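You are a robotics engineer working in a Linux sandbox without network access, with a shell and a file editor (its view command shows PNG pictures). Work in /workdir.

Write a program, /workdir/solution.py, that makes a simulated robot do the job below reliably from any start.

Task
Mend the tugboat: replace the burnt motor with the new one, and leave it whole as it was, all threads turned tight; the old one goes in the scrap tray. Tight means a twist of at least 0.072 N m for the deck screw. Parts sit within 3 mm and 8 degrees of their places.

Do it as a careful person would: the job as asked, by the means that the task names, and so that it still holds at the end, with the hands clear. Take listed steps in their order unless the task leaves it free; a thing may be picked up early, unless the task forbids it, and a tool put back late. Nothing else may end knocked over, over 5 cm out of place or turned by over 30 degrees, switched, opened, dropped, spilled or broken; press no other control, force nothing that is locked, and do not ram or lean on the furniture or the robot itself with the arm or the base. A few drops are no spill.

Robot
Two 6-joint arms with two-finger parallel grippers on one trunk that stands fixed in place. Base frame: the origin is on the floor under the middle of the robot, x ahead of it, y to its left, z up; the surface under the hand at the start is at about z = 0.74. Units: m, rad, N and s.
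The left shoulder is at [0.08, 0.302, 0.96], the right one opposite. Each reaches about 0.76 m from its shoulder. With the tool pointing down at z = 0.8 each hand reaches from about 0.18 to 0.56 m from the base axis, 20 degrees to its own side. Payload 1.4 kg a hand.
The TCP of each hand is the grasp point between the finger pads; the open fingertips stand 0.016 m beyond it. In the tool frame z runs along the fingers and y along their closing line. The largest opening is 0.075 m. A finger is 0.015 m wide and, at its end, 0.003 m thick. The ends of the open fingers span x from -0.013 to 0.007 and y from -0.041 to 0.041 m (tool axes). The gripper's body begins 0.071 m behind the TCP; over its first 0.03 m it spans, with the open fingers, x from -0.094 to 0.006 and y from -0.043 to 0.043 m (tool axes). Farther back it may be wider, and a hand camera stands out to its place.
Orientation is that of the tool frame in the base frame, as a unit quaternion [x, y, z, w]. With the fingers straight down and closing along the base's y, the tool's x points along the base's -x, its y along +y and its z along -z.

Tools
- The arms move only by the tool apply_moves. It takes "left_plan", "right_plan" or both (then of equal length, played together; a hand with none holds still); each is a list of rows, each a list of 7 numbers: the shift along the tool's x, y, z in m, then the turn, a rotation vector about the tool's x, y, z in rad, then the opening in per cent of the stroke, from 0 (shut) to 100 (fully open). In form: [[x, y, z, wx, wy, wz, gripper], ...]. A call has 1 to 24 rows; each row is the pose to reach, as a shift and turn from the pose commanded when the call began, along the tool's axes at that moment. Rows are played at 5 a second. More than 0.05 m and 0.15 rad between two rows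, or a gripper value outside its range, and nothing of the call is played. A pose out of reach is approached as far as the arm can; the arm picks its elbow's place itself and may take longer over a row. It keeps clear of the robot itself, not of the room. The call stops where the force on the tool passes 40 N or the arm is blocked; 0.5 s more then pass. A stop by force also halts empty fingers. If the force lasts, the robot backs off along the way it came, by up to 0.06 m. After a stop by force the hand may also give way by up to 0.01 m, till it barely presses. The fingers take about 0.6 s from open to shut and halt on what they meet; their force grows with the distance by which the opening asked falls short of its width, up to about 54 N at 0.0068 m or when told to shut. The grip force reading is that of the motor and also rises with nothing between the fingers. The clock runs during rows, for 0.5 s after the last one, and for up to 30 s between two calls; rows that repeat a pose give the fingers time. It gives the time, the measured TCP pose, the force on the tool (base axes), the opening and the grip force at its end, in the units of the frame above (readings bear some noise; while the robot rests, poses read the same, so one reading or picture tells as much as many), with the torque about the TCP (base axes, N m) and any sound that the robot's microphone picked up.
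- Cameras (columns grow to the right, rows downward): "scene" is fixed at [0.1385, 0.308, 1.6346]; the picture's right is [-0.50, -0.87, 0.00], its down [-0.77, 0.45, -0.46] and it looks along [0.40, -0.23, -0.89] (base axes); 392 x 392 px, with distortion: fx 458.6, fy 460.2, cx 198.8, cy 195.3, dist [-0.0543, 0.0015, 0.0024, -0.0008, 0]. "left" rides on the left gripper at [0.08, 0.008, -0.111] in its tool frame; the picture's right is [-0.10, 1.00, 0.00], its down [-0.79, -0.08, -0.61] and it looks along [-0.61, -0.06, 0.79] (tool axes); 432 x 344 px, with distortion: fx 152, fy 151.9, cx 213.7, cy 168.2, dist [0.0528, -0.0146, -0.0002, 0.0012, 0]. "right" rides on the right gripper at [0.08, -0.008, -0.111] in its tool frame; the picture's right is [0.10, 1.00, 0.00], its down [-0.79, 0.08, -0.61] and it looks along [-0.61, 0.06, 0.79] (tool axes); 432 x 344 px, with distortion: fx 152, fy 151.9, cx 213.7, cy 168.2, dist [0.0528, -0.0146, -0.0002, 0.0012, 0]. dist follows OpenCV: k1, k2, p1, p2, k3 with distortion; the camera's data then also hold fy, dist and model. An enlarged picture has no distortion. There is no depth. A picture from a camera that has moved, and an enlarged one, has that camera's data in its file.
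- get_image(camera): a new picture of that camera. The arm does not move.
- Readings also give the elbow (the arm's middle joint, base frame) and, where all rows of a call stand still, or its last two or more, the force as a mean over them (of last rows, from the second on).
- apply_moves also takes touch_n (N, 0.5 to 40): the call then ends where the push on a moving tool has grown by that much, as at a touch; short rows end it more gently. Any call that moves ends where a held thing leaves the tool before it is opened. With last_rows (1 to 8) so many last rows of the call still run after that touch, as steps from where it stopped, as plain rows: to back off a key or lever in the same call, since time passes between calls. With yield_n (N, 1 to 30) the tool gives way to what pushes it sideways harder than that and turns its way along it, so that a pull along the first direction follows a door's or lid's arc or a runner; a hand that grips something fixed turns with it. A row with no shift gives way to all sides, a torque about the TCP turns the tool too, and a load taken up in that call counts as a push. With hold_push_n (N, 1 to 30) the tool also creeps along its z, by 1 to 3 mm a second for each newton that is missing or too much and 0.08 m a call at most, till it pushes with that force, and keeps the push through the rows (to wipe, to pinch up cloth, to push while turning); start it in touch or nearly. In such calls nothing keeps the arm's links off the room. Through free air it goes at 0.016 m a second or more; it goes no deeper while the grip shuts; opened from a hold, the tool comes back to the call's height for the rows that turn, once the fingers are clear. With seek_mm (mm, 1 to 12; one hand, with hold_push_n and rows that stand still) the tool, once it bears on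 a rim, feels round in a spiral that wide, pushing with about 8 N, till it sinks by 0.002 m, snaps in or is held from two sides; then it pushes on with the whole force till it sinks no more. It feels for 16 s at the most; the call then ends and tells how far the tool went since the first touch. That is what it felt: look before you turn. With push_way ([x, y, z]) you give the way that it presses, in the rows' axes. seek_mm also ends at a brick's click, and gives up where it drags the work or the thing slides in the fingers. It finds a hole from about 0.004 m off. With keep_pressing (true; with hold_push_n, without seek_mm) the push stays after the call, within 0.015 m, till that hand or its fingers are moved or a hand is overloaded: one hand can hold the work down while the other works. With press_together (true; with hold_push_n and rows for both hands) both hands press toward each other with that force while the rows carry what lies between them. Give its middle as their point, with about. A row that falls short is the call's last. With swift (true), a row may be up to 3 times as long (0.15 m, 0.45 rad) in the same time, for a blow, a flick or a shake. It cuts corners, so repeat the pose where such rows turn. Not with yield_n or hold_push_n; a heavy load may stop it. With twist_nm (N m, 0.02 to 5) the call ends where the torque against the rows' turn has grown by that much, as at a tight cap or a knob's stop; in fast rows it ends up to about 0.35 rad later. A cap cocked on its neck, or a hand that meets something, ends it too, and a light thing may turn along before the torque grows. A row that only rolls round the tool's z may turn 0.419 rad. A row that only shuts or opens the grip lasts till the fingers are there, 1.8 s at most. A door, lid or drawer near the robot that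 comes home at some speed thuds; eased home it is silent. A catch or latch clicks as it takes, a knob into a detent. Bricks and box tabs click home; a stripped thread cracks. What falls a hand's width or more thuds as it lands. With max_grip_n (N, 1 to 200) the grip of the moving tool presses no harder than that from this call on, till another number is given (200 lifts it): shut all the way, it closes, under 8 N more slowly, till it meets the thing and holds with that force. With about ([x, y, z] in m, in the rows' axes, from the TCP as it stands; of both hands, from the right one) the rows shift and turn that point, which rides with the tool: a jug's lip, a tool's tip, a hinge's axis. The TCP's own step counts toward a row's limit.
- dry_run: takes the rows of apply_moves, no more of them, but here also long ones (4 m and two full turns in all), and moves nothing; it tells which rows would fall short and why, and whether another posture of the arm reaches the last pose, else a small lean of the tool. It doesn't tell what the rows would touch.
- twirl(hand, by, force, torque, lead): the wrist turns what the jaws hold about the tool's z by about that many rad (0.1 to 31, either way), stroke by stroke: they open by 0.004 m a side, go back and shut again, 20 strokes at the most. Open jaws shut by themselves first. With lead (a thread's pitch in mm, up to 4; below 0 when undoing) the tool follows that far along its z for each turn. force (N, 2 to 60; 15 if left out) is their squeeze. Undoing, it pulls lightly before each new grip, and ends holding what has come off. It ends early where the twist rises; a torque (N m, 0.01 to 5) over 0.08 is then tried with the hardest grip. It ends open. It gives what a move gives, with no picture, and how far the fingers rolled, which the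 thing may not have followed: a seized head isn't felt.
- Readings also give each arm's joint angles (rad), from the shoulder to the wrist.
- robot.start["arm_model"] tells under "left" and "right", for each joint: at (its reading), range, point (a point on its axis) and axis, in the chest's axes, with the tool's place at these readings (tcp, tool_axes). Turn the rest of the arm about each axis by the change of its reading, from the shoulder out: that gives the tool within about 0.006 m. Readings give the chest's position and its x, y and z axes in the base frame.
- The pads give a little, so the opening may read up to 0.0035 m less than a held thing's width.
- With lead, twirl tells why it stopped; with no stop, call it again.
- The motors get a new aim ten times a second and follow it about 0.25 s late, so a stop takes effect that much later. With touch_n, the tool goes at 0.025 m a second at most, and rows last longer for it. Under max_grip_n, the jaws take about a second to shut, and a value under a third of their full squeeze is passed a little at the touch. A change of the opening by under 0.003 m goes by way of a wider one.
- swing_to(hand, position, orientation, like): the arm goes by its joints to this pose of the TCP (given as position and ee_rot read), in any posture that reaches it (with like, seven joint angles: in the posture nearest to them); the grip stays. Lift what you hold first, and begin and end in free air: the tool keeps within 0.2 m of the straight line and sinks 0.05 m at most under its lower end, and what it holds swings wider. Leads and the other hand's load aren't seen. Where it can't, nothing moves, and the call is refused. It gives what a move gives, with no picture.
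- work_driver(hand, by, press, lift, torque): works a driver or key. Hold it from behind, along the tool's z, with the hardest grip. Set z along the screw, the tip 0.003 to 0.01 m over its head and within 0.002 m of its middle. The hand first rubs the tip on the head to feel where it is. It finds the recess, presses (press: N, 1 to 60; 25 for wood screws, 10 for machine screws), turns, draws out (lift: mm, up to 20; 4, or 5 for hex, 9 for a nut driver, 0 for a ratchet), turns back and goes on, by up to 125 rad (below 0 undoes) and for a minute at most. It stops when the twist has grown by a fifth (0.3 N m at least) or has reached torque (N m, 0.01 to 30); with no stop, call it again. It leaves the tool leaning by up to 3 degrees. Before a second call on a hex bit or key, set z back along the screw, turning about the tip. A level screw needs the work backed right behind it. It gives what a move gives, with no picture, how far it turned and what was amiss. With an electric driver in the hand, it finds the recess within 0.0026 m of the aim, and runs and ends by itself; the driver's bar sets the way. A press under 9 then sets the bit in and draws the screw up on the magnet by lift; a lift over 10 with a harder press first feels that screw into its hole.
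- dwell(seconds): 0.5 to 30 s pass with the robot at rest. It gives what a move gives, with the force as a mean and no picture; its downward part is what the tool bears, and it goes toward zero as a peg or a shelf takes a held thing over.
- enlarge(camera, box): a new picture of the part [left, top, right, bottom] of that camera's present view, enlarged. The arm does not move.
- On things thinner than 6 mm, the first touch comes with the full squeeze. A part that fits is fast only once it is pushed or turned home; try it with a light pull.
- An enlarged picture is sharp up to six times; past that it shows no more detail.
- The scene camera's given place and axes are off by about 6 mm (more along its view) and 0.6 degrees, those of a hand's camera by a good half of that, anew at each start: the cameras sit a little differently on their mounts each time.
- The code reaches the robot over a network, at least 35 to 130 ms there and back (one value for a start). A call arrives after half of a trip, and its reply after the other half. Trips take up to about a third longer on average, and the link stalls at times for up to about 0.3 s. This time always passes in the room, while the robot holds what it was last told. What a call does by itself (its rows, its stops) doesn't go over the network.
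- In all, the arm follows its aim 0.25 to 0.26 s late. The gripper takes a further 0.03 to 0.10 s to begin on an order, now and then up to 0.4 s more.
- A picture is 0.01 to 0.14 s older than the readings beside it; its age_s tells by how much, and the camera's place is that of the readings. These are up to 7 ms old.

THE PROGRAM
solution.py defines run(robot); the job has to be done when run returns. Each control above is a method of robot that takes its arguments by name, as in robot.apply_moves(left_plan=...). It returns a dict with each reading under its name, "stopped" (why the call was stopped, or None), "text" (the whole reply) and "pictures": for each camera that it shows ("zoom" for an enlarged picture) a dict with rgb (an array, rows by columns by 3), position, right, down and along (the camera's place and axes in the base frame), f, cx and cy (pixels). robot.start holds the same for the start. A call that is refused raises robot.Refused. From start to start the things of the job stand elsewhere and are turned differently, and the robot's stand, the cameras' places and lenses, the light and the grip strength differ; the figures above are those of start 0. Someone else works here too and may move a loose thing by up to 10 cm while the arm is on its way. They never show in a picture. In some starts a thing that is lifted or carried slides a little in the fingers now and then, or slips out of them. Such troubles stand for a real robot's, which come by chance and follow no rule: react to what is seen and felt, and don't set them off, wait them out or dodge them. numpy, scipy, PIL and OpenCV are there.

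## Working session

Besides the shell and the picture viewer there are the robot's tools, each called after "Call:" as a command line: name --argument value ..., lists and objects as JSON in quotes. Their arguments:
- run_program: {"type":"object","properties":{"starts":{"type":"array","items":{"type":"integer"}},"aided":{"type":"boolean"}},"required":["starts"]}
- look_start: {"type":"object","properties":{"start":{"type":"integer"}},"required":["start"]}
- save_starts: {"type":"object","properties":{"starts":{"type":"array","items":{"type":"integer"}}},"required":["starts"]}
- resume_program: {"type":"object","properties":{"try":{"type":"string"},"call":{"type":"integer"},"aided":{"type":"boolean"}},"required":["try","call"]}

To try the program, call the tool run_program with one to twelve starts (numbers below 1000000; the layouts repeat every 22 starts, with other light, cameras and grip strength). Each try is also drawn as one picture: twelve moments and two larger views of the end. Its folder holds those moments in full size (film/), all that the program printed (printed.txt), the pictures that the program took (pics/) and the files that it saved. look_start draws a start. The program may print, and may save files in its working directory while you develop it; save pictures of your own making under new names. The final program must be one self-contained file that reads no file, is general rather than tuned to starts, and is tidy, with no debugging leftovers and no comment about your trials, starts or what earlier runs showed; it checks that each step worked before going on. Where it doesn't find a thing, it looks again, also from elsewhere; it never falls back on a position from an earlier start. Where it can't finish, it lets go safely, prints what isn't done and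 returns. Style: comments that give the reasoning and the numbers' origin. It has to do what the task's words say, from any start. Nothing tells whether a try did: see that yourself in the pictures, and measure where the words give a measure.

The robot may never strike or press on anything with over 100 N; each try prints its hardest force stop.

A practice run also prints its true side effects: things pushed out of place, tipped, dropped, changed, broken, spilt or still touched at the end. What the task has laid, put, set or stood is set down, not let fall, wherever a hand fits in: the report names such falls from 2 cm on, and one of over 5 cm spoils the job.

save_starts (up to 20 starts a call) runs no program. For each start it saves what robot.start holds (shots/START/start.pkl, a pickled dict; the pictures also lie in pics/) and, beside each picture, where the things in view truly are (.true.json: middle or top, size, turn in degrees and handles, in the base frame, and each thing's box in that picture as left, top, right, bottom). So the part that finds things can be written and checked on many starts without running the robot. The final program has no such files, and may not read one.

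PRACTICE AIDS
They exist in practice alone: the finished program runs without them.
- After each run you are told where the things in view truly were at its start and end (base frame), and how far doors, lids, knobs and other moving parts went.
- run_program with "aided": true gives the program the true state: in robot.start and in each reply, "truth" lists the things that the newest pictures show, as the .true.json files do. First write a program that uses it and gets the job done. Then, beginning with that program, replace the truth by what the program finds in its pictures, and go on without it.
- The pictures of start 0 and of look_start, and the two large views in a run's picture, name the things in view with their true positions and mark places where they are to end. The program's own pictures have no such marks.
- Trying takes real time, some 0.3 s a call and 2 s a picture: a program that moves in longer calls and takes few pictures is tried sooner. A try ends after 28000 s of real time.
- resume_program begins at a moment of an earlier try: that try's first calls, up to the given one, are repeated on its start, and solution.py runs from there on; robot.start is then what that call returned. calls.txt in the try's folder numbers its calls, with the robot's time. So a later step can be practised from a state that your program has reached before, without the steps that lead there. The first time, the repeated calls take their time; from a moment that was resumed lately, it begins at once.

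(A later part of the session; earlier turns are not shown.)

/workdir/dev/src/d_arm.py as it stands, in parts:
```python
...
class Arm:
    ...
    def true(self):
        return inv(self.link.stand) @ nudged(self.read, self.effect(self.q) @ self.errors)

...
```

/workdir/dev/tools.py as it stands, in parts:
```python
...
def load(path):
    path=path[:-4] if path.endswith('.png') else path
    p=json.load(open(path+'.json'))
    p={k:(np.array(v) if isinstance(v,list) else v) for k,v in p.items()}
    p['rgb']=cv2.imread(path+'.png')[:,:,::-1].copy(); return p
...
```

```bash
cd /workdir; cat dev/hand.py; cat solution.py; cat dev/mont.py; cat dev/tools.py
```

```text
from lib import *
from vis import *
from models import *
def campose(p):
    M=np.c_[p['right'],p['down'],p['along']]; U,_,Vt=np.linalg.svd(M); return pose(p['position'],U@Vt)
def gap6(A,B):
    """from pose A to pose B: shift and turn in world axes"""
    return np.r_[B[:3,3]-A[:3,3],rotvec(B[:3,:3]@A[:3,:3].T)]
def nudged(T,e): return pose(T[:3,3]+e[:3],rot(e[3:])@T[:3,:3])
def fmt(e): return f"({e[0]*1e3:.1f} {e[1]*1e3:.1f} {e[2]*1e3:.1f} | {np.degrees(e[3]):.1f} {np.degrees(e[4]):.1f} {np.degrees(e[5]):.1f})"
def mm(*p): return np.array(p,float)*MM
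def tip_pose(p,R,pt=(0,0,15.5)):
    """tool pose that puts the tool point pt (mm) at p (mm)"""
    return pose((np.array(p,float)-R@np.array(pt,float))*MM,R)
class Hand(Arm):
    def __init__(s,rig,name):
        super().__init__(rig,name)
        s.x=np.zeros(12); s.P=np.diag(np.r_[[.008,.008,.003],[.002,.002,.012],[.012,.012,.015,.025,.025,.03]]**2); s.qlast=s.q
        p=rig.robot.start['pictures'].get(name)
        if p: s.eye=inv(s.read)@campose(p); s.lens=p
    def H(s,q):
        T,J,_=s.kin.fk(q,True); r=T[:3,3]-s.rig.S[:3,3]
        B=np.eye(6); B[:3,3:]=np.cross(np.eye(3),r).T
        return np.c_[B,J]
    @property
    def true(s): return inv(s.rig.S)@nudged(s.read,s.H(s.q)@s.x)
    def to_read(s,T):
        T=s.rig.S@T; A=T;q=s.q
        for _ in range(2):
            qq=s.kin.ik(A,q); q=q if qq is None else qq
            A=nudged(T,-s.H(q)@s.x)
        return A
    def reach(s,T): return s.kin.margin(s.to_read(T),s.q)[0]
    def learn(s,T,sd):
        q=s.q; s.P[6:,6:]+=np.diag(np.array([.003,.002,.002,.003,.003,.004])**2+(0.01*(q-s.qlast))**2); s.qlast=q
        H=s.H(q); y=gap6(s.rig.S@s.true,s.rig.S@T)
        K=s.P@H.T@np.linalg.inv(H@s.P@H.T+np.diag(sd**2))
        s.x+=K@y; s.P-=K@H@s.P
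        return y
    def calibrate(s):
        V=[]
        for g in (33,100):
            s.jaws(g,rows=5); gap=(s.gap/MM+0.75*g)/2
            p=s.rig.zoom(s.name,[144,128,284,240]); V.append((View(p,s.eye),Body(fingers(gap),np.eye(4),[0]*6)))
        C0=s.eye.copy()
        coarse(V[0][0],[V[0][1]],16,0,0); C=V[0][0].C; t=mm(0,0,10)
        C=pose(t+C0[:3,:3]@C[:3,:3].T@(C[:3,3]-t),C0[:3,:3])
        from scipy.optimize import least_squares
        x=gap6(C0,C)
        for span in (8,4,3):
            M=[]
            for v,b in V:
                v.C=nudged(C0,x); e,P,u,n,d,w=matches(v,b,span); M.append((v,P[w>0],(u+n*d[:,None])[w>0],n[w>0]))
            def res(x):
                out=[x/[.002,.002,.002,.004,.004,.004]]
                for v,P,goal,n in M: v.C=nudged(C0,x); out.append(((goal-v.px(P))*n).sum(1))
                return np.concatenate(out)
            r=least_squares(res,x,loss='cauchy',f_scale=0.6,x_scale=1e-3); x=r.x
        s.eye=nudged(C0,x); print(s.name,'eye',fmt(x),len(r.fun),np.median(np.abs(r.fun)).round(2))
    def shot(s,P,margin=6,least=36):
        """enlarged picture that holds the world points P"""
        C=s.true@s.eye; c=tf(inv(C),np.atleast_2d(P)); c=c[c[:,2]>0.03]; L=s.lens
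        u=np.clip([L['cx'],L['cy']]+L['f']*c[:,:2]/c[:,2:],0,[432,344]); lo,hi=u.min(0)-margin,u.max(0)+margin
        h=np.array([432,344.]); h=h*min(0.5,max(((hi-lo)/2/h).max(),least/432)); m=np.clip((lo+hi)/2,h,[432,344]-h)
        return View(s.rig.zoom(s.name,[*(m-h),*(m+h)]),C)
    def look(s,bodies=None,wide=False,P=None,quiet=False):
        g=s.rig
        if P is None: P=[[x*.042,y*.116,.008] for x in (-1,1) for y in (-1,1)]+[[0,-.089,.056],[0,.089,.056]]
        v=s.shot(P,14 if wide else 5); C=v.C.copy()
        bs=[Body(stand,np.eye(4),[0]*6)]+(g.bodies() if bodies is None else bodies)
        if wide: coarse(v,bs,min(45,v.f*0.13))
        else: coarse(v,bs,10,0,0)
        fit(v,bs,[.01,.01,.01,.05,.05,.05],pivot=s.true[:3,3],C0=C)
        y=s.learn(v.C@inv(s.eye),np.hypot(v.sd,[1e-4]*3+[1e-3]*3))
        if not quiet: print(f'  look #{g.n}',s.name,[f'{b.good.sum()}/{b.seen}' for b in bs],'innov',fmt(y),*[fmt(gap6(np.eye(4),b.T)) for b in bs[1:]])
        v.bodies=bs; g.views.append(v)
        return v
    def goto(s,T,**kw): return s.move(s.to_read(T),**kw)
    def fine(s,T,tol=0.0004,tries=6,verbose=False,axes=(1,1,1,1,1,1)):
        for k in range(tries):
            e=gap6(s.true,T)*axes
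            if verbose: print('   fine',fmt(e))
            if np.abs(e[:3]).max()<tol and np.abs(e[3:]).max()<0.012: break
            R=s.rig.S[:3,:3]
            s.play([nudged(s.cmd,np.r_[R@e[:3],R@e[3:]])]*3)
        return gap6(s.true,T)
    def ease(s,T,amp=0.015,n=12,lead=True,**kw):
        """go to T (stand frame) and shake out the stiction"""
        A=s.to_read(T); q=s.kin.ik(A,s.q); sg=np.array([1,1,-1,1,1,1])
        P=(s.line(s.cmd,A) if lead else [])+[A@inv(s.kin.fk(q))@s.kin.fk(q+sg*amp*(1-i/n)*(-1)**(i//3)) for i in range(n)]+[A]*3
        return s.play(P,**kw)
    def tip(s,pt=(0,0,15.5)): return tf(s.true,np.array(pt)*MM)/MM
class World(Rig):
    def __init__(s,robot,S=None):
        s.robot=robot;s.last=robot.start;s.n=0;s.truth={};s.views=[]
        s.note(robot.start)
        s.S=S if S is not None else pose(np.r_[s.truth['tugboat hull']['centre'][:2],0.74])
        s.L=Hand(s,'left');s.R=Hand(s,'right')
        s.hull=np.eye(4); s.model=boat
    def bodies(s): return [Body(s.model,s.hull,[.001,.001,.0002,.002,.002,.015])]
    def dump(s,name='state.pkl'):
        import pickle
        pickle.dump(dict(S=s.S,n=s.n,hull=s.hull,truth=s.truth,start=s.start0 if hasattr(s,'start0') else s.robot.start,**{a.name:{k:v for k,v in a.__dict__.items() if k!='rig'} for a in (s.L,s.R)}),open(name,'wb'))
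        print('DUMP',name,'at call',s.n)
    def snap(s):
        import copy
        return dict(S=s.S,n=s.n,hull=s.hull.copy(),truth=dict(s.truth),extra=copy.deepcopy(getattr(s,'extra',{})),**{a.name:{k:(v if k in('kin','lens') else copy.deepcopy(v)) for k,v in a.__dict__.items() if k!='rig'} for a in (s.L,s.R)})
    def call(s,f,**kw):
        if hasattr(s,'R'): s.__dict__.setdefault('snaps',{})[s.n]=s.snap()
        return super().call(f,**kw)
    def end(s):
        import pickle
        s.snaps[s.n]=s.snap(); s.snaps['start']=getattr(s,'start0',s.robot.start); pickle.dump(s.snaps,open('snaps.pkl','wb')); print('END at call',s.n); s.saveviews()
    def where(s,*names):
        for t in s.lastpic.get('truth') or []:
            if 'centre' in t and any(n in t['name'] for n in names): print('   T',t['name'],(tf(inv(s.S),t['centre'])/MM).round(1),'yaw',t['yaw'],'tilt',t['tilt'],(np.array(t['foot_top_z'])*1000-740).round(1))
    def saveviews(s):
        import pickle
        pickle.dump([(v.pic,v.C,[b.T for b in getattr(v,'bodies',[])]) for v in s.views],open('views.pkl','wb'))
        for k,v in enumerate(s.views): cv2.imwrite(f'v{k:03d}.png',draw(v,getattr(v,'bodies',[]),1.5)[:,:,::-1])
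def resume(robot,path,n=None):
    import pickle
    if n is None: d=pickle.load(open(path,'rb'))
    else: D=pickle.load(open(f'/workdir/runs/{path}/snaps.pkl','rb')); d=dict(D[n],start=D['start'])
    pass; g=World.__new__(World); g.robot=robot; g.last=robot.start
    g.S=d['S'];g.n=d['n'];g.hull=d['hull'];g.truth=d['truth'];g.views=[];g.start0=d['start'];g.model=boat
    robot.start.setdefault('pictures',{}).update(d['start']['pictures'])
    for n,k in (('left','L'),('right','R')):
        a=Hand.__new__(Hand);a.__dict__.update(d[n]);a.rig=g;setattr(g,k,a)
    if 'left_position' not in robot.start: g.call('dwell',seconds=0.5)
    return g
def leaning(az,lean,roll=0):
    """fingers point toward azimuth az, leaning from the vertical by lean; roll 0 has the camera underneath"""
    return down(az,lean)@rot([0,0,np.radians(roll)])

def arc(L,s,z0,z1,y0,y1,pitch=0,pt=(0,0,15.5),step=8.):
    n=int(np.ceil(abs(y1-y0)/step))
    return [L.to_read(tip_pose((*s,z0+(z1-z0)*k/n),down(y0+(y1-y0)*k/n,pitch),pt)) for k in range(1,n+1)]
def screws(g): return sorted([((tf(inv(g.S),t['centre'])/MM).round(0).tolist(),t['yaw'],t['tilt']) for t in g.lastpic['truth'] if t['name']=='deck screw'],key=lambda a:a[0][1])
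import sys; sys.path.insert(0,'/workdir/dev')
from hand import *
import pickle
def run(robot):
    g=resume(robot,'020_start0',371); g.model=hull; L,R=g.L,g.R
    d=pickle.load(open('/workdir/runs/020_start0/snaps.pkl','rb'))[361]['left']; L.x=d['x'];L.P=d['P']*2
    try:
      L.look(); R0=down(90,0)
      L.goto(tip_pose((0,30,90),down(45,0)),grip=50); L.look()
      L.goto(tip_pose((0,30,75),R0)); L.look()
      RR=leaning(60,55,90)
      R.goto(tip_pose((-40,-110,130),leaning(45,45,45)),grip=0); R.goto(tip_pose((-10,-50,95),RR)); R.look(wide=True)
      R.goto(tip_pose((-5,-35,70),RR),hold=2); R.look(); R.ease(tip_pose((-5,-35,62),RR),amp=0.01); R.look(); print(R.tip())
      R.goto(tip_pose((-5,-35,47),RR),step=0.003,hold=2); R.show('hold'); R.look(); print(R.tip())
      L.ease(tip_pose((0,30,58),R0)); v=L.look(); L.shot([mm(-15,10,30),mm(15,50,30)],5)
      L.goto(tip_pose((0,30,32),R0),step=0.005,hold=2); L.look(); print(L.tip())
      L.jaws(0,rows=6,max_grip_n=25); L.show('clip');  L.shot([mm(-15,10,30),mm(15,50,30)],5)
      for z in (36,39,42,46,60):
        L.goto(tip_pose((0,30,z),R0),step=0.002,hold=1); L.show('pull'); L.shot([mm(-15,10,30),mm(15,50,50)],5); g.where('clip','hull','burnt')
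      R.shot([mm(-15,10,30),mm(15,50,70)],5)
    finally: g.end()
import sys
from PIL import Image, ImageDraw
def mont(files,out,cols=4,scale=1.0):
    ims=[Image.open(f).convert('RGB') for f in files]
    ims=[i.resize((int(i.width*scale),int(i.height*scale)),Image.LANCZOS) if scale!=1 else i for i in ims]
    w=max(i.width for i in ims);h=max(i.height for i in ims)
    rows=(len(ims)+cols-1)//cols
    W=Image.new('RGB',(w*cols,h*rows))
    for k,i in enumerate(ims):
        W.paste(i,(w*(k%cols),h*(k//cols)))
        ImageDraw.Draw(W).text((w*(k%cols)+3,h*(k//cols)+3),'/'.join(files[k].split('/')[-3::2]),fill=(255,0,255))
    W.save(out)
if __name__=='__main__':
    mont(sys.argv[4:],sys.argv[1],int(sys.argv[2]),float(sys.argv[3]))
import json,sys,glob,pickle
sys.path.insert(0,'/workdir/dev')
import numpy as np, cv2
np.set_printoptions(precision=4, suppress=True, linewidth=160)
def load(path):
    path=path[:-4] if path.endswith('.png') else path
    p=json.load(open(path+'.json'))
    p={k:(np.array(v) if isinstance(v,list) else v) for k,v in p.items()}
    p['rgb']=cv2.imread(path+'.png')[:,:,::-1].copy(); return p
def campose(p):
    M=np.c_[p['right'],p['down'],p['along']]; U,_,Vt=np.linalg.svd(M)
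    T=np.eye(4);T[:3,:3]=U@Vt;T[:3,3]=p['position'];return T
def rect(p,C,origin,z,xr,yr,s=6,grid=10,gamma=1.0):
    """top view: picture right = -y, picture up = +x; C camera pose; xr,yr in mm"""
    ys=np.arange(yr[1],yr[0],-1/s); xs=np.arange(xr[1],xr[0],-1/s)
    Y,X=np.meshgrid(ys,xs); P=np.stack([X,Y,np.full_like(X,z)],-1)/1000+origin
    c=(P-C[:3,3])@C[:3,:3]
    im=cv2.remap(p['rgb'],(p['cx']+p['f']*c[...,0]/c[...,2]).astype('f4'),(p['cy']+p['f']*c[...,1]/c[...,2]).astype('f4'),cv2.INTER_CUBIC)
    im=(255*(im/255.)**gamma).astype(np.uint8)
    if grid:
      for x in np.arange(np.ceil(xr[0]/grid)*grid,xr[1],grid):
        cv2.putText(im,f'{x:.0f}',(0,int((xr[1]-x)*s)+3),0,0.35,(255,0,255))
        for y in np.arange(np.ceil(yr[0]/grid)*grid,yr[1],grid):
            cv2.drawMarker(im,(int(round((yr[1]-y)*s)),int(round((xr[1]-x)*s))),(255,0,255),cv2.MARKER_CROSS,5)
      for y in np.arange(np.ceil(yr[0]/grid)*grid,yr[1],grid):
        cv2.putText(im,f'{y:.0f}',(int((yr[1]-y)*s)-8,10),0,0.35,(255,0,255))
    return im
def save(im,name='a'): cv2.imwrite(f'/workdir/dev/{name}.png',np.ascontiguousarray(im[:,:,::-1]))
def tile(ims,cols):
    h=max(i.shape[0] for i in ims);w=max(i.shape[1] for i in ims);rows=(len(ims)+cols-1)//cols
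    W=np.zeros((h*rows,w*cols,3),np.uint8)
    for k,i in enumerate(ims): W[h*(k//cols):h*(k//cols)+i.shape[0],w*(k%cols):w*(k%cols)+i.shape[1]]=i
    return W
```

```bash
cd /workdir; cat dev/vis.py | head -150; python3 -c "
import json,pickle
d=json.load(open('shots/0/pics/000_scene.true.json')) if __import__('os').path.exists('shots/0/pics/000_scene.true.json') else None
print(json.dumps(d)[:4000])
"; ls shots/0 shots/0/*
```

```text
import numpy as np, cv2
from lib import pose,rot,rotvec,inv,tf
MM=0.001
class Edges:
    """points on edges of a part: p place, t direction along, o direction from the 'inside' colour to the other, w colour weights"""
    def __init__(s,p,t,o,w,tag=0):
        s.p=np.asarray(p,float).reshape(-1,3); n=len(s.p)
        s.t,s.o,s.w=(np.broadcast_to(np.asarray(a,float),(n,3)).copy() for a in (t,o,w))
        s.tag=np.broadcast_to(tag,(n,)).copy()
    def __add__(s,e): return Edges(*(np.concatenate([getattr(s,k),getattr(e,k)]) for k in ('p','t','o','w','tag')))
    def __getitem__(s,k): return Edges(s.p[k],s.t[k],s.o[k],s.w[k],s.tag[k])
def segment(a,b,o,w,step=3.,tag=0,trim=0.):
    a,b=np.array(a,float),np.array(b,float); L=np.linalg.norm(b-a); t=(b-a)/L
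    n=max(2,int(round((L-2*trim)/step)))
    return Edges((a+np.outer(trim+(np.arange(n)+.5)/n*(L-2*trim),t))*MM,t,o,w,tag)
def ring(c,r,w,n=24,tag=0):
    a=(np.arange(n)+.5)*2*np.pi/n; o=np.c_[np.cos(a),np.sin(a),0*a]
    return Edges((np.array(c)+r*o)*MM,np.c_[-o[:,1],o[:,0],0*a],o,w,tag)
class Body:
    def __init__(s,model,T,sigma): s.model=model;s.T=T.copy();s.T0=T.copy();s.sigma=np.array(sigma,float)
class View:
    def __init__(s,pic,C):
        s.pic=pic;s.C=C.copy();s.f=pic['f'];s.c=np.array([pic['cx'],pic['cy']])
        s.rgb=pic['rgb'];s.im=cv2.GaussianBlur(pic['rgb'].astype('f4'),(0,0),0.8); s.hide=None
    def px(s,P):
        c=tf(inv(s.C),P); return s.c+s.f*c[...,:2]/np.maximum(c[...,2:],1e-3)
    def ray(s,uv):
        d=np.concatenate([(np.asarray(uv,float)-s.c)/s.f,np.ones(np.shape(uv)[:-1]+(1,))],-1); return d@s.C[:3,:3].T
    def on_plane(s,uv,z):
        d=s.ray(uv); return s.C[:3,3]+d*((z-s.C[2,3])/d[...,2:])
def responses(v,body,span):
    e=body.model(tf(inv(body.T),v.C[:3,3])/MM)
    P=tf(body.T,e.p); R=body.T[:3,:3]
    u=v.px(P); t=v.px(P+1e-4*e.t@R.T)-u; o=v.px(P+1e-4*e.o@R.T)-u
    t/=np.linalg.norm(t,axis=1)[:,None]+1e-12
    n=np.c_[-t[:,1],t[:,0]]; n*=np.where((n*o).sum(1)<0,-1,1)[:,None]
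    h,w=v.im.shape[:2]
    ok=(u>2).all(1)&(u<[w-3,h-3]).all(1)&(tf(inv(v.C),P)[:,2]>0.02)
    if v.hide is not None:
        k=np.clip(np.round(u).astype(int),0,[w-1,h-1]); ok&=~v.hide[k[:,1],k[:,0]]
    e,P,u,n,t=e[ok],P[ok],u[ok],n[ok],t[ok]
    if not len(P): return e,P,u,n,np.zeros((0,2*span+1))
    s=np.arange(-span-2,span+3)
    prof=0
    for a in (-1.,0.,1.):
        g=(u+a*t)[:,None]+s[None,:,None]*n[:,None]
        prof=prof+cv2.remap(v.im,g[...,0].astype('f4'),g[...,1].astype('f4'),cv2.INTER_LINEAR,borderMode=cv2.BORDER_REPLICATE)/3
    f=(prof*e.w[:,None]).sum(2)
    r=(f[:,:-4]+f[:,1:-3]*2-f[:,3:-1]*2-f[:,4:])/3
    return e,P,u,n,r/(np.percentile(prof.max(2),75,axis=1)[:,None]*0.5+60)
def matches(v,body,span,floor=0.05):
    e,P,u,n,r=responses(v,body,span+1)
    s=np.arange(-span,span+1); m=r[:,1:-1]
    peak=(m>=r[:,:-2])&(m>r[:,2:])&(m>floor)
    sc=np.where(peak,np.sqrt(np.abs(m))*np.exp(-0.5*(s/(0.8*span))**2),0)
    k=sc.argmax(1) if len(P) else np.zeros(0,int); i=np.arange(len(P))
    a,b,c=r[i,k],r[i,k+1],r[i,k+2]
    d=s[k]+np.clip(0.5*(a-c)/np.minimum(a-2*b+c,-1e-9),-.5,.5)
    return e,P,u,n,d,np.where(sc[i,k]>0,np.clip(b/0.15,0,1),0)
def skew_rows(G,P): return np.c_[G,np.cross(P,G)]
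def step_pose(T,x): return T@pose(x[:3],rot(x[3:]))
def delta(T0,T):
    D=inv(T0)@T; return np.r_[D[:3,3],rotvec(D)]
def fit(v,bodies,cam_sigma,spans=(8,5,3,2,2),pivot=None,C0=None):
    """Gauss-Newton on edge distances; the camera's prior is about the point `pivot` (world)."""
    C0=v.C.copy() if C0 is None else C0
    K=inv(v.C)@pose(v.C[:3,3] if pivot is None else pivot)   # camera -> pivot frame (world axes)
    cam_sigma=np.array(cam_sigma,float)
    for span in spans:
        M=[matches(v,b,span) for b in bodies]
        goal=[m[2]+m[3]*m[4][:,None] for m in M]
        for it in range(4):
            N=6*(len(bodies)+1); F=v.C@K
            sig=np.maximum(np.concatenate([cam_sigma]+[b.sigma for b in bodies]),1e-7)
            x0=np.concatenate([delta(C0@K,F)]+[delta(b.T0,b.T) for b in bodies])
            H=np.diag(1/sig**2); g=-x0/sig**2
            for j,(b,(e,_,_,n,_,wt)) in enumerate(zip(bodies,M)):
                P=tf(b.T,e.p); c=tf(inv(v.C),P); z=c[:,2]
                res=((goal[j]-v.px(P))*n).sum(1)
                G=(v.f/z)[:,None]*np.c_[n,-(n*c[:,:2]).sum(1)/z]@v.C[:3,:3].T
                J=np.zeros((len(P),N))
                J[:,:6]=-skew_rows(G@F[:3,:3],tf(inv(F),P)); J[:,6*j+6:6*j+12]=skew_rows(G@b.T[:3,:3],e.p)
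                k=max(1.2,span*(1.0,0.7,0.5,0.4)[it])
                w=wt*np.clip(1-(res/k)**2,0,1)**2/1.0**2
                H+=J.T@(J*w[:,None]); g+=J.T@(w*res)
                b.seen=len(P); b.good=(wt>0)&(np.abs(res)<1.2); b.res=res; b.e=e; b.goal=goal[j]; b.n=n; b.wt=wt
            x=np.linalg.solve(H*np.outer(sig,sig),g*sig)*sig
            v.C=step_pose(F,x[:6])@inv(K)
            for j,b in enumerate(bodies): b.T=step_pose(b.T,x[6*j+6:6*j+12])
    sd=np.sqrt(np.diag(np.linalg.inv(H*np.outer(sig,sig))))*sig
    v.sd=sd[:6]
    for j,b in enumerate(bodies): b.sd=sd[6*j+6:6*j+12]
def coarse(v,bodies,reach,turn=6,zoom=0.06):
    """turn and shift the camera so that most edges fall on colour steps; reach in px"""
    span=int(reach*1.5+10)
    Q=[responses(v,b,span) for b in bodies]
    u,n,r=(np.concatenate([q[k] for q in Q]) for k in (2,3,4)); P=np.concatenate([q[1] for q in Q])
    if len(u)<5: return 0
    r=cv2.GaussianBlur(cv2.dilate(np.clip(r,0,0.2).astype('f4'),np.ones((1,3),'u1')),(7,1),1.5)
    st=max(2,reach/12); a=np.arange(-reach,reach+.1,st); S=np.stack(np.meshgrid(a,a),-1).reshape(-1,2)
    d0=S@n.T; mid=u.mean(0); q=u-mid; i=np.arange(len(u)); best=(-1,)
    for th in np.radians(np.linspace(-turn,turn,7 if turn else 1)):
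        for sc in np.linspace(-zoom,zoom,5 if zoom else 1):
            m=sc*q+th*np.c_[-q[:,1],q[:,0]]
            k=np.clip(np.round(d0+(m*n).sum(1)).astype(int)+span,0,2*span)
            tot=r[i,k].mean(1); j=tot.argmax()
            if tot[j]>best[0]: best=(tot[j],u+m+S[j],sc)
    def unit(x): return x/np.linalg.norm(x,axis=-1,keepdims=True)
    c=P.mean(0); v.C[:3,3]=c+(v.C[:3,3]-c)/(1+best[2])
    from scipy.spatial.transform import Rotation as Rot
    Rr=Rot.align_vectors(unit(P-v.C[:3,3]),unit(v.ray(best[1])))[0].as_matrix()
    v.C[:3,:3]=Rr@v.C[:3,:3]
    return best[0]
def draw(v,bodies,s=2):
    im=cv2.resize(v.rgb,None,fx=s,fy=s,interpolation=cv2.INTER_CUBIC)
    for b in bodies:
        if hasattr(b,'e'): e,good=b.e,b.good
        else: e=b.model(tf(inv(b.T),v.C[:3,3])/MM); good=np.zeros(len(e.p),bool)
        for u,g in zip(v.px(tf(b.T,e.p)),good):
            if np.abs(u).max()<5000: cv2.circle(im,tuple(int(round(16*((x+.5)*s-.5))) for x in u),14,(0,255,255) if g else (255,0,0),-1,cv2.LINE_AA,4)
    return im
{"time_s": 0.0, "things": [{"name": "tugboat hull", "centre": [0.415, 0.176, 0.775], "size": [0.178, 0.06, 0.055], "yaw": -90.0, "tilt": 0, "foot_top_z": [0.748, 0.803], "box": [153, 240, 222, 291]}, {"name": "new motor", "centre": [0.506, 0.098, 0.748], "size": [0.037, 0.02, 0.015], "yaw": 62.0, "tilt": 0, "foot_top_z": [0.74, 0.755], "box": [186, 206, 204, 216]}, {"name": "boat deck", "centre": [0.415, 0.176, 0.805], "size": [0.178, 0.06, 0.042], "yaw": -90.0, "tilt": 0, "foot_top_z": [0.784, 0.826], "box": [144, 232, 223, 287]}, {"name": "wheelhouse", "centre": [0.415, 0.154, 0.808], "size": [0.054, 0.04, 0.033], "yaw": -90.0, "tilt": 0, "foot_top_z": [0.791, 0.824], "box": [176, 231, 211, 264]}, {"name": "scrap tray", "top": [0.48, -0.028, 0.744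], "size": [0.096, 0.076], "yaw": -88.0}, {"name": "cross screwdriver", "centre": [0.303, 0.042, 0.755], "size": [0.204, 0.034, 0.031], "yaw": -109.0, "tilt": 0, "foot_top_z": [0.74, 0.771], "handles": [[0.321, 0.095, 0.755]], "box": [219, 268, 317, 294]}, {"name": "screw tray", "centre": [0.525, 0.38, 0.746], "size": [0.09, 0.07, 0.012], "yaw": -90.0, "tilt": 0, "foot_top_z": [0.74, 0.752]}, {"name": "scrap tray", "centre": [0.48, -0.028, 0.752], "size": [0.12, 0.1, 0.025], "yaw": -88.0, "tilt": 0, "foot_top_z": [0.74, 0.765], "box": [219, 165, 276, 221]}, {"name": "tugboat leaflet", "centre": [0.707, 0.152, 0.873], "size": [0.42, 0.193, 0.265], "yaw": -99.0, "tilt": 0, "foot_top_z": [0.74, 1.005], "box": [-4, 27, 231, 201]}]}
shots/0/start.pkl

shots/0:
pics
start.pkl

shots/0/pics:
000_left.json
000_left.png
000_left.true.json
000_right.json
000_right.png
000_right.true.json
000_scene.json
000_scene.png
000_scene.true.json
```

View /workdir/start0/pics/000_scene.png

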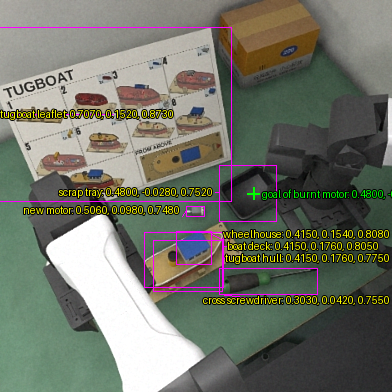

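```bash
cd /workdir; python3 dev/mont.py dev/m0.png 4 1.0 $(for i in $(seq 0 11); do echo shots/$i/pics/000_scene.png; done); python3 dev/mont.py dev/m1.png 4 1.0 $(for i in $(seq 12 21); do echo shots/$i/pics/000_scene.png; done); python3 - <<'E'
import json,numpy as np
for s in range(22):
    th={}
    for c in ('scene','left','right'):
        for t in json.load(open(f'/workdir/shots/{s}/pics/000_{c}.true.json'))['things']:
            if 'centre' in t: th[t['name']]=t
    b=np.array(th['tugboat hull']['centre'][:2])
    out=f'{s:2d} boat {b}'
    for n in ('new motor','scrap tray','cross screwdriver','tugboat leaflet','screw tray'):
        if n in th: out+=f" | {n[:6]} {((np.array(th[n]['centre'][:2])-b)*1000).round().astype(int)} {th[n]['yaw']:.0f}"
    print(out, [n for n in th if n not in ('new motor','scrap tray','cross screwdriver','tugboat leaflet','screw tray','tugboat hull','boat deck','wheelhouse')])
E
```

```text
 0 boat [0.415 0.176] | new mo [ 91 -78] 62 | scrap  [  65 -204] -88 | cross  [-112 -134] -109 | tugboa [292 -24] -99 | screw  [110 204] -90 []
 1 boat [0.515 0.176] | new mo [145   2] 5 | scrap  [  59 -216] 73 | cross  [-107 -142] -80 | screw  [110 204] -90 []
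 2 boat [0.515 0.076] | new mo [-149  -50] -60 | scrap  [  66 -210] -10 | cross  [ -87 -256] -64 | screw  [110 204] -90 []
 3 boat [0.465 0.026] | new mo [ 124 -273] 83 | scrap  [  -8 -246] 42 | cross  [-150 -221] -107 []
 4 boat [0.515 0.126] | new mo [-132   84] -75 | scrap  [  11 -228] -87 | cross  [-128 -193] -80 []
 5 boat [0.515 0.176] | new mo [ 94 -75] -106 | scrap  [   0 -208] 136 | cross  [-122 -243] -94 []
 6 boat [0.565 0.176] | new mo [-84 -88] -73 | scrap  [ -10 -248] -87 | cross  [-142 -225] -110 []
 7 boat [0.515 0.026] | new mo [-110   -4] 171 | scrap  [  47 -219] -64 | cross  [-152 -164] -79 | screw  [110 204] -90 []
 8 boat [0.465 0.176] | new mo [ 92 -65] -5 | scrap  [  86 -285] 157 | cross  [ -78 -299] -100 | screw  [110 204] -90 []
 9 boat [0.415 0.176] | new mo [ 112 -128] -148 | scrap  [ 158 -249] -135 | cross  [ -53 -267] -96 | tugboa [279  89] -92 | screw  [110 204] -90 []
10 boat [0.515 0.076] | new mo [151 -55] -95 | scrap  [ 100 -227] 87 | cross  [-120 -160] -74 []
11 boat [0.515 0.176] | new mo [  16 -200] 120 | scrap  [ 118 -206] 81 | cross  [ -15 -370] -91 | screw  [110 204] -90 []
12 boat [0.515 0.176] | new mo [ 110 -149] -153 | scrap  [ 151 -263] -141 | cross  [ -98 -239] -117 | screw  [110 204] -90 []
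13 boat [0.465 0.026] | new mo [ -89 -196] -120 | scrap  [  63 -318] 168 | cross  [ -78 -340] -79 | screw  [110 204] -90 []
14 boat [0.465 0.126] | new mo [128 -27] 140 | scrap  [  74 -266] -81 | cross  [-100 -311] -53 | screw  [110 204] -90 []
15 boat [0.465 0.176] | new mo [-127 -153] -75 | scrap  [ 126 -181] -107 | cross  [ -30 -254] -60 | screw  [110 204] -90 []
16 boat [0.465 0.176] | new mo [ -31 -187] 18 | scrap  [ 160 -260] 24 | cross  [-155 -258] -85 | screw  [110 204] -90 []
17 boat [0.515 0.126] | new mo [127 104] -7 | scrap  [  63 -290] -60 | cross  [ -72 -355] -103 | screw  [110 204] -90 []
18 boat [0.515 0.176] | new mo [ 146 -103] 143 | scrap  [  92 -256] -55 | cross  [-123 -173] -72 | screw  [110 204] -90 []
19 boat [0.465 0.176] | new mo [168 -77] 91 | scrap  [ 126 -295] -88 | cross  [ -44 -293] -80 | screw  [110 204] -90 []
20 boat [0.465 0.076] | new mo [152 -40] -162 | scrap  [  25 -271] -124 | cross  [-143 -268] -94 | screw  [110 204] -90 []
21 boat [0.515 0.176] | new mo [-85  30] 59 | scrap  [  81 -209] -116 | cross  [ -77 -313] -62 | screw  [110 204] -90 []
```

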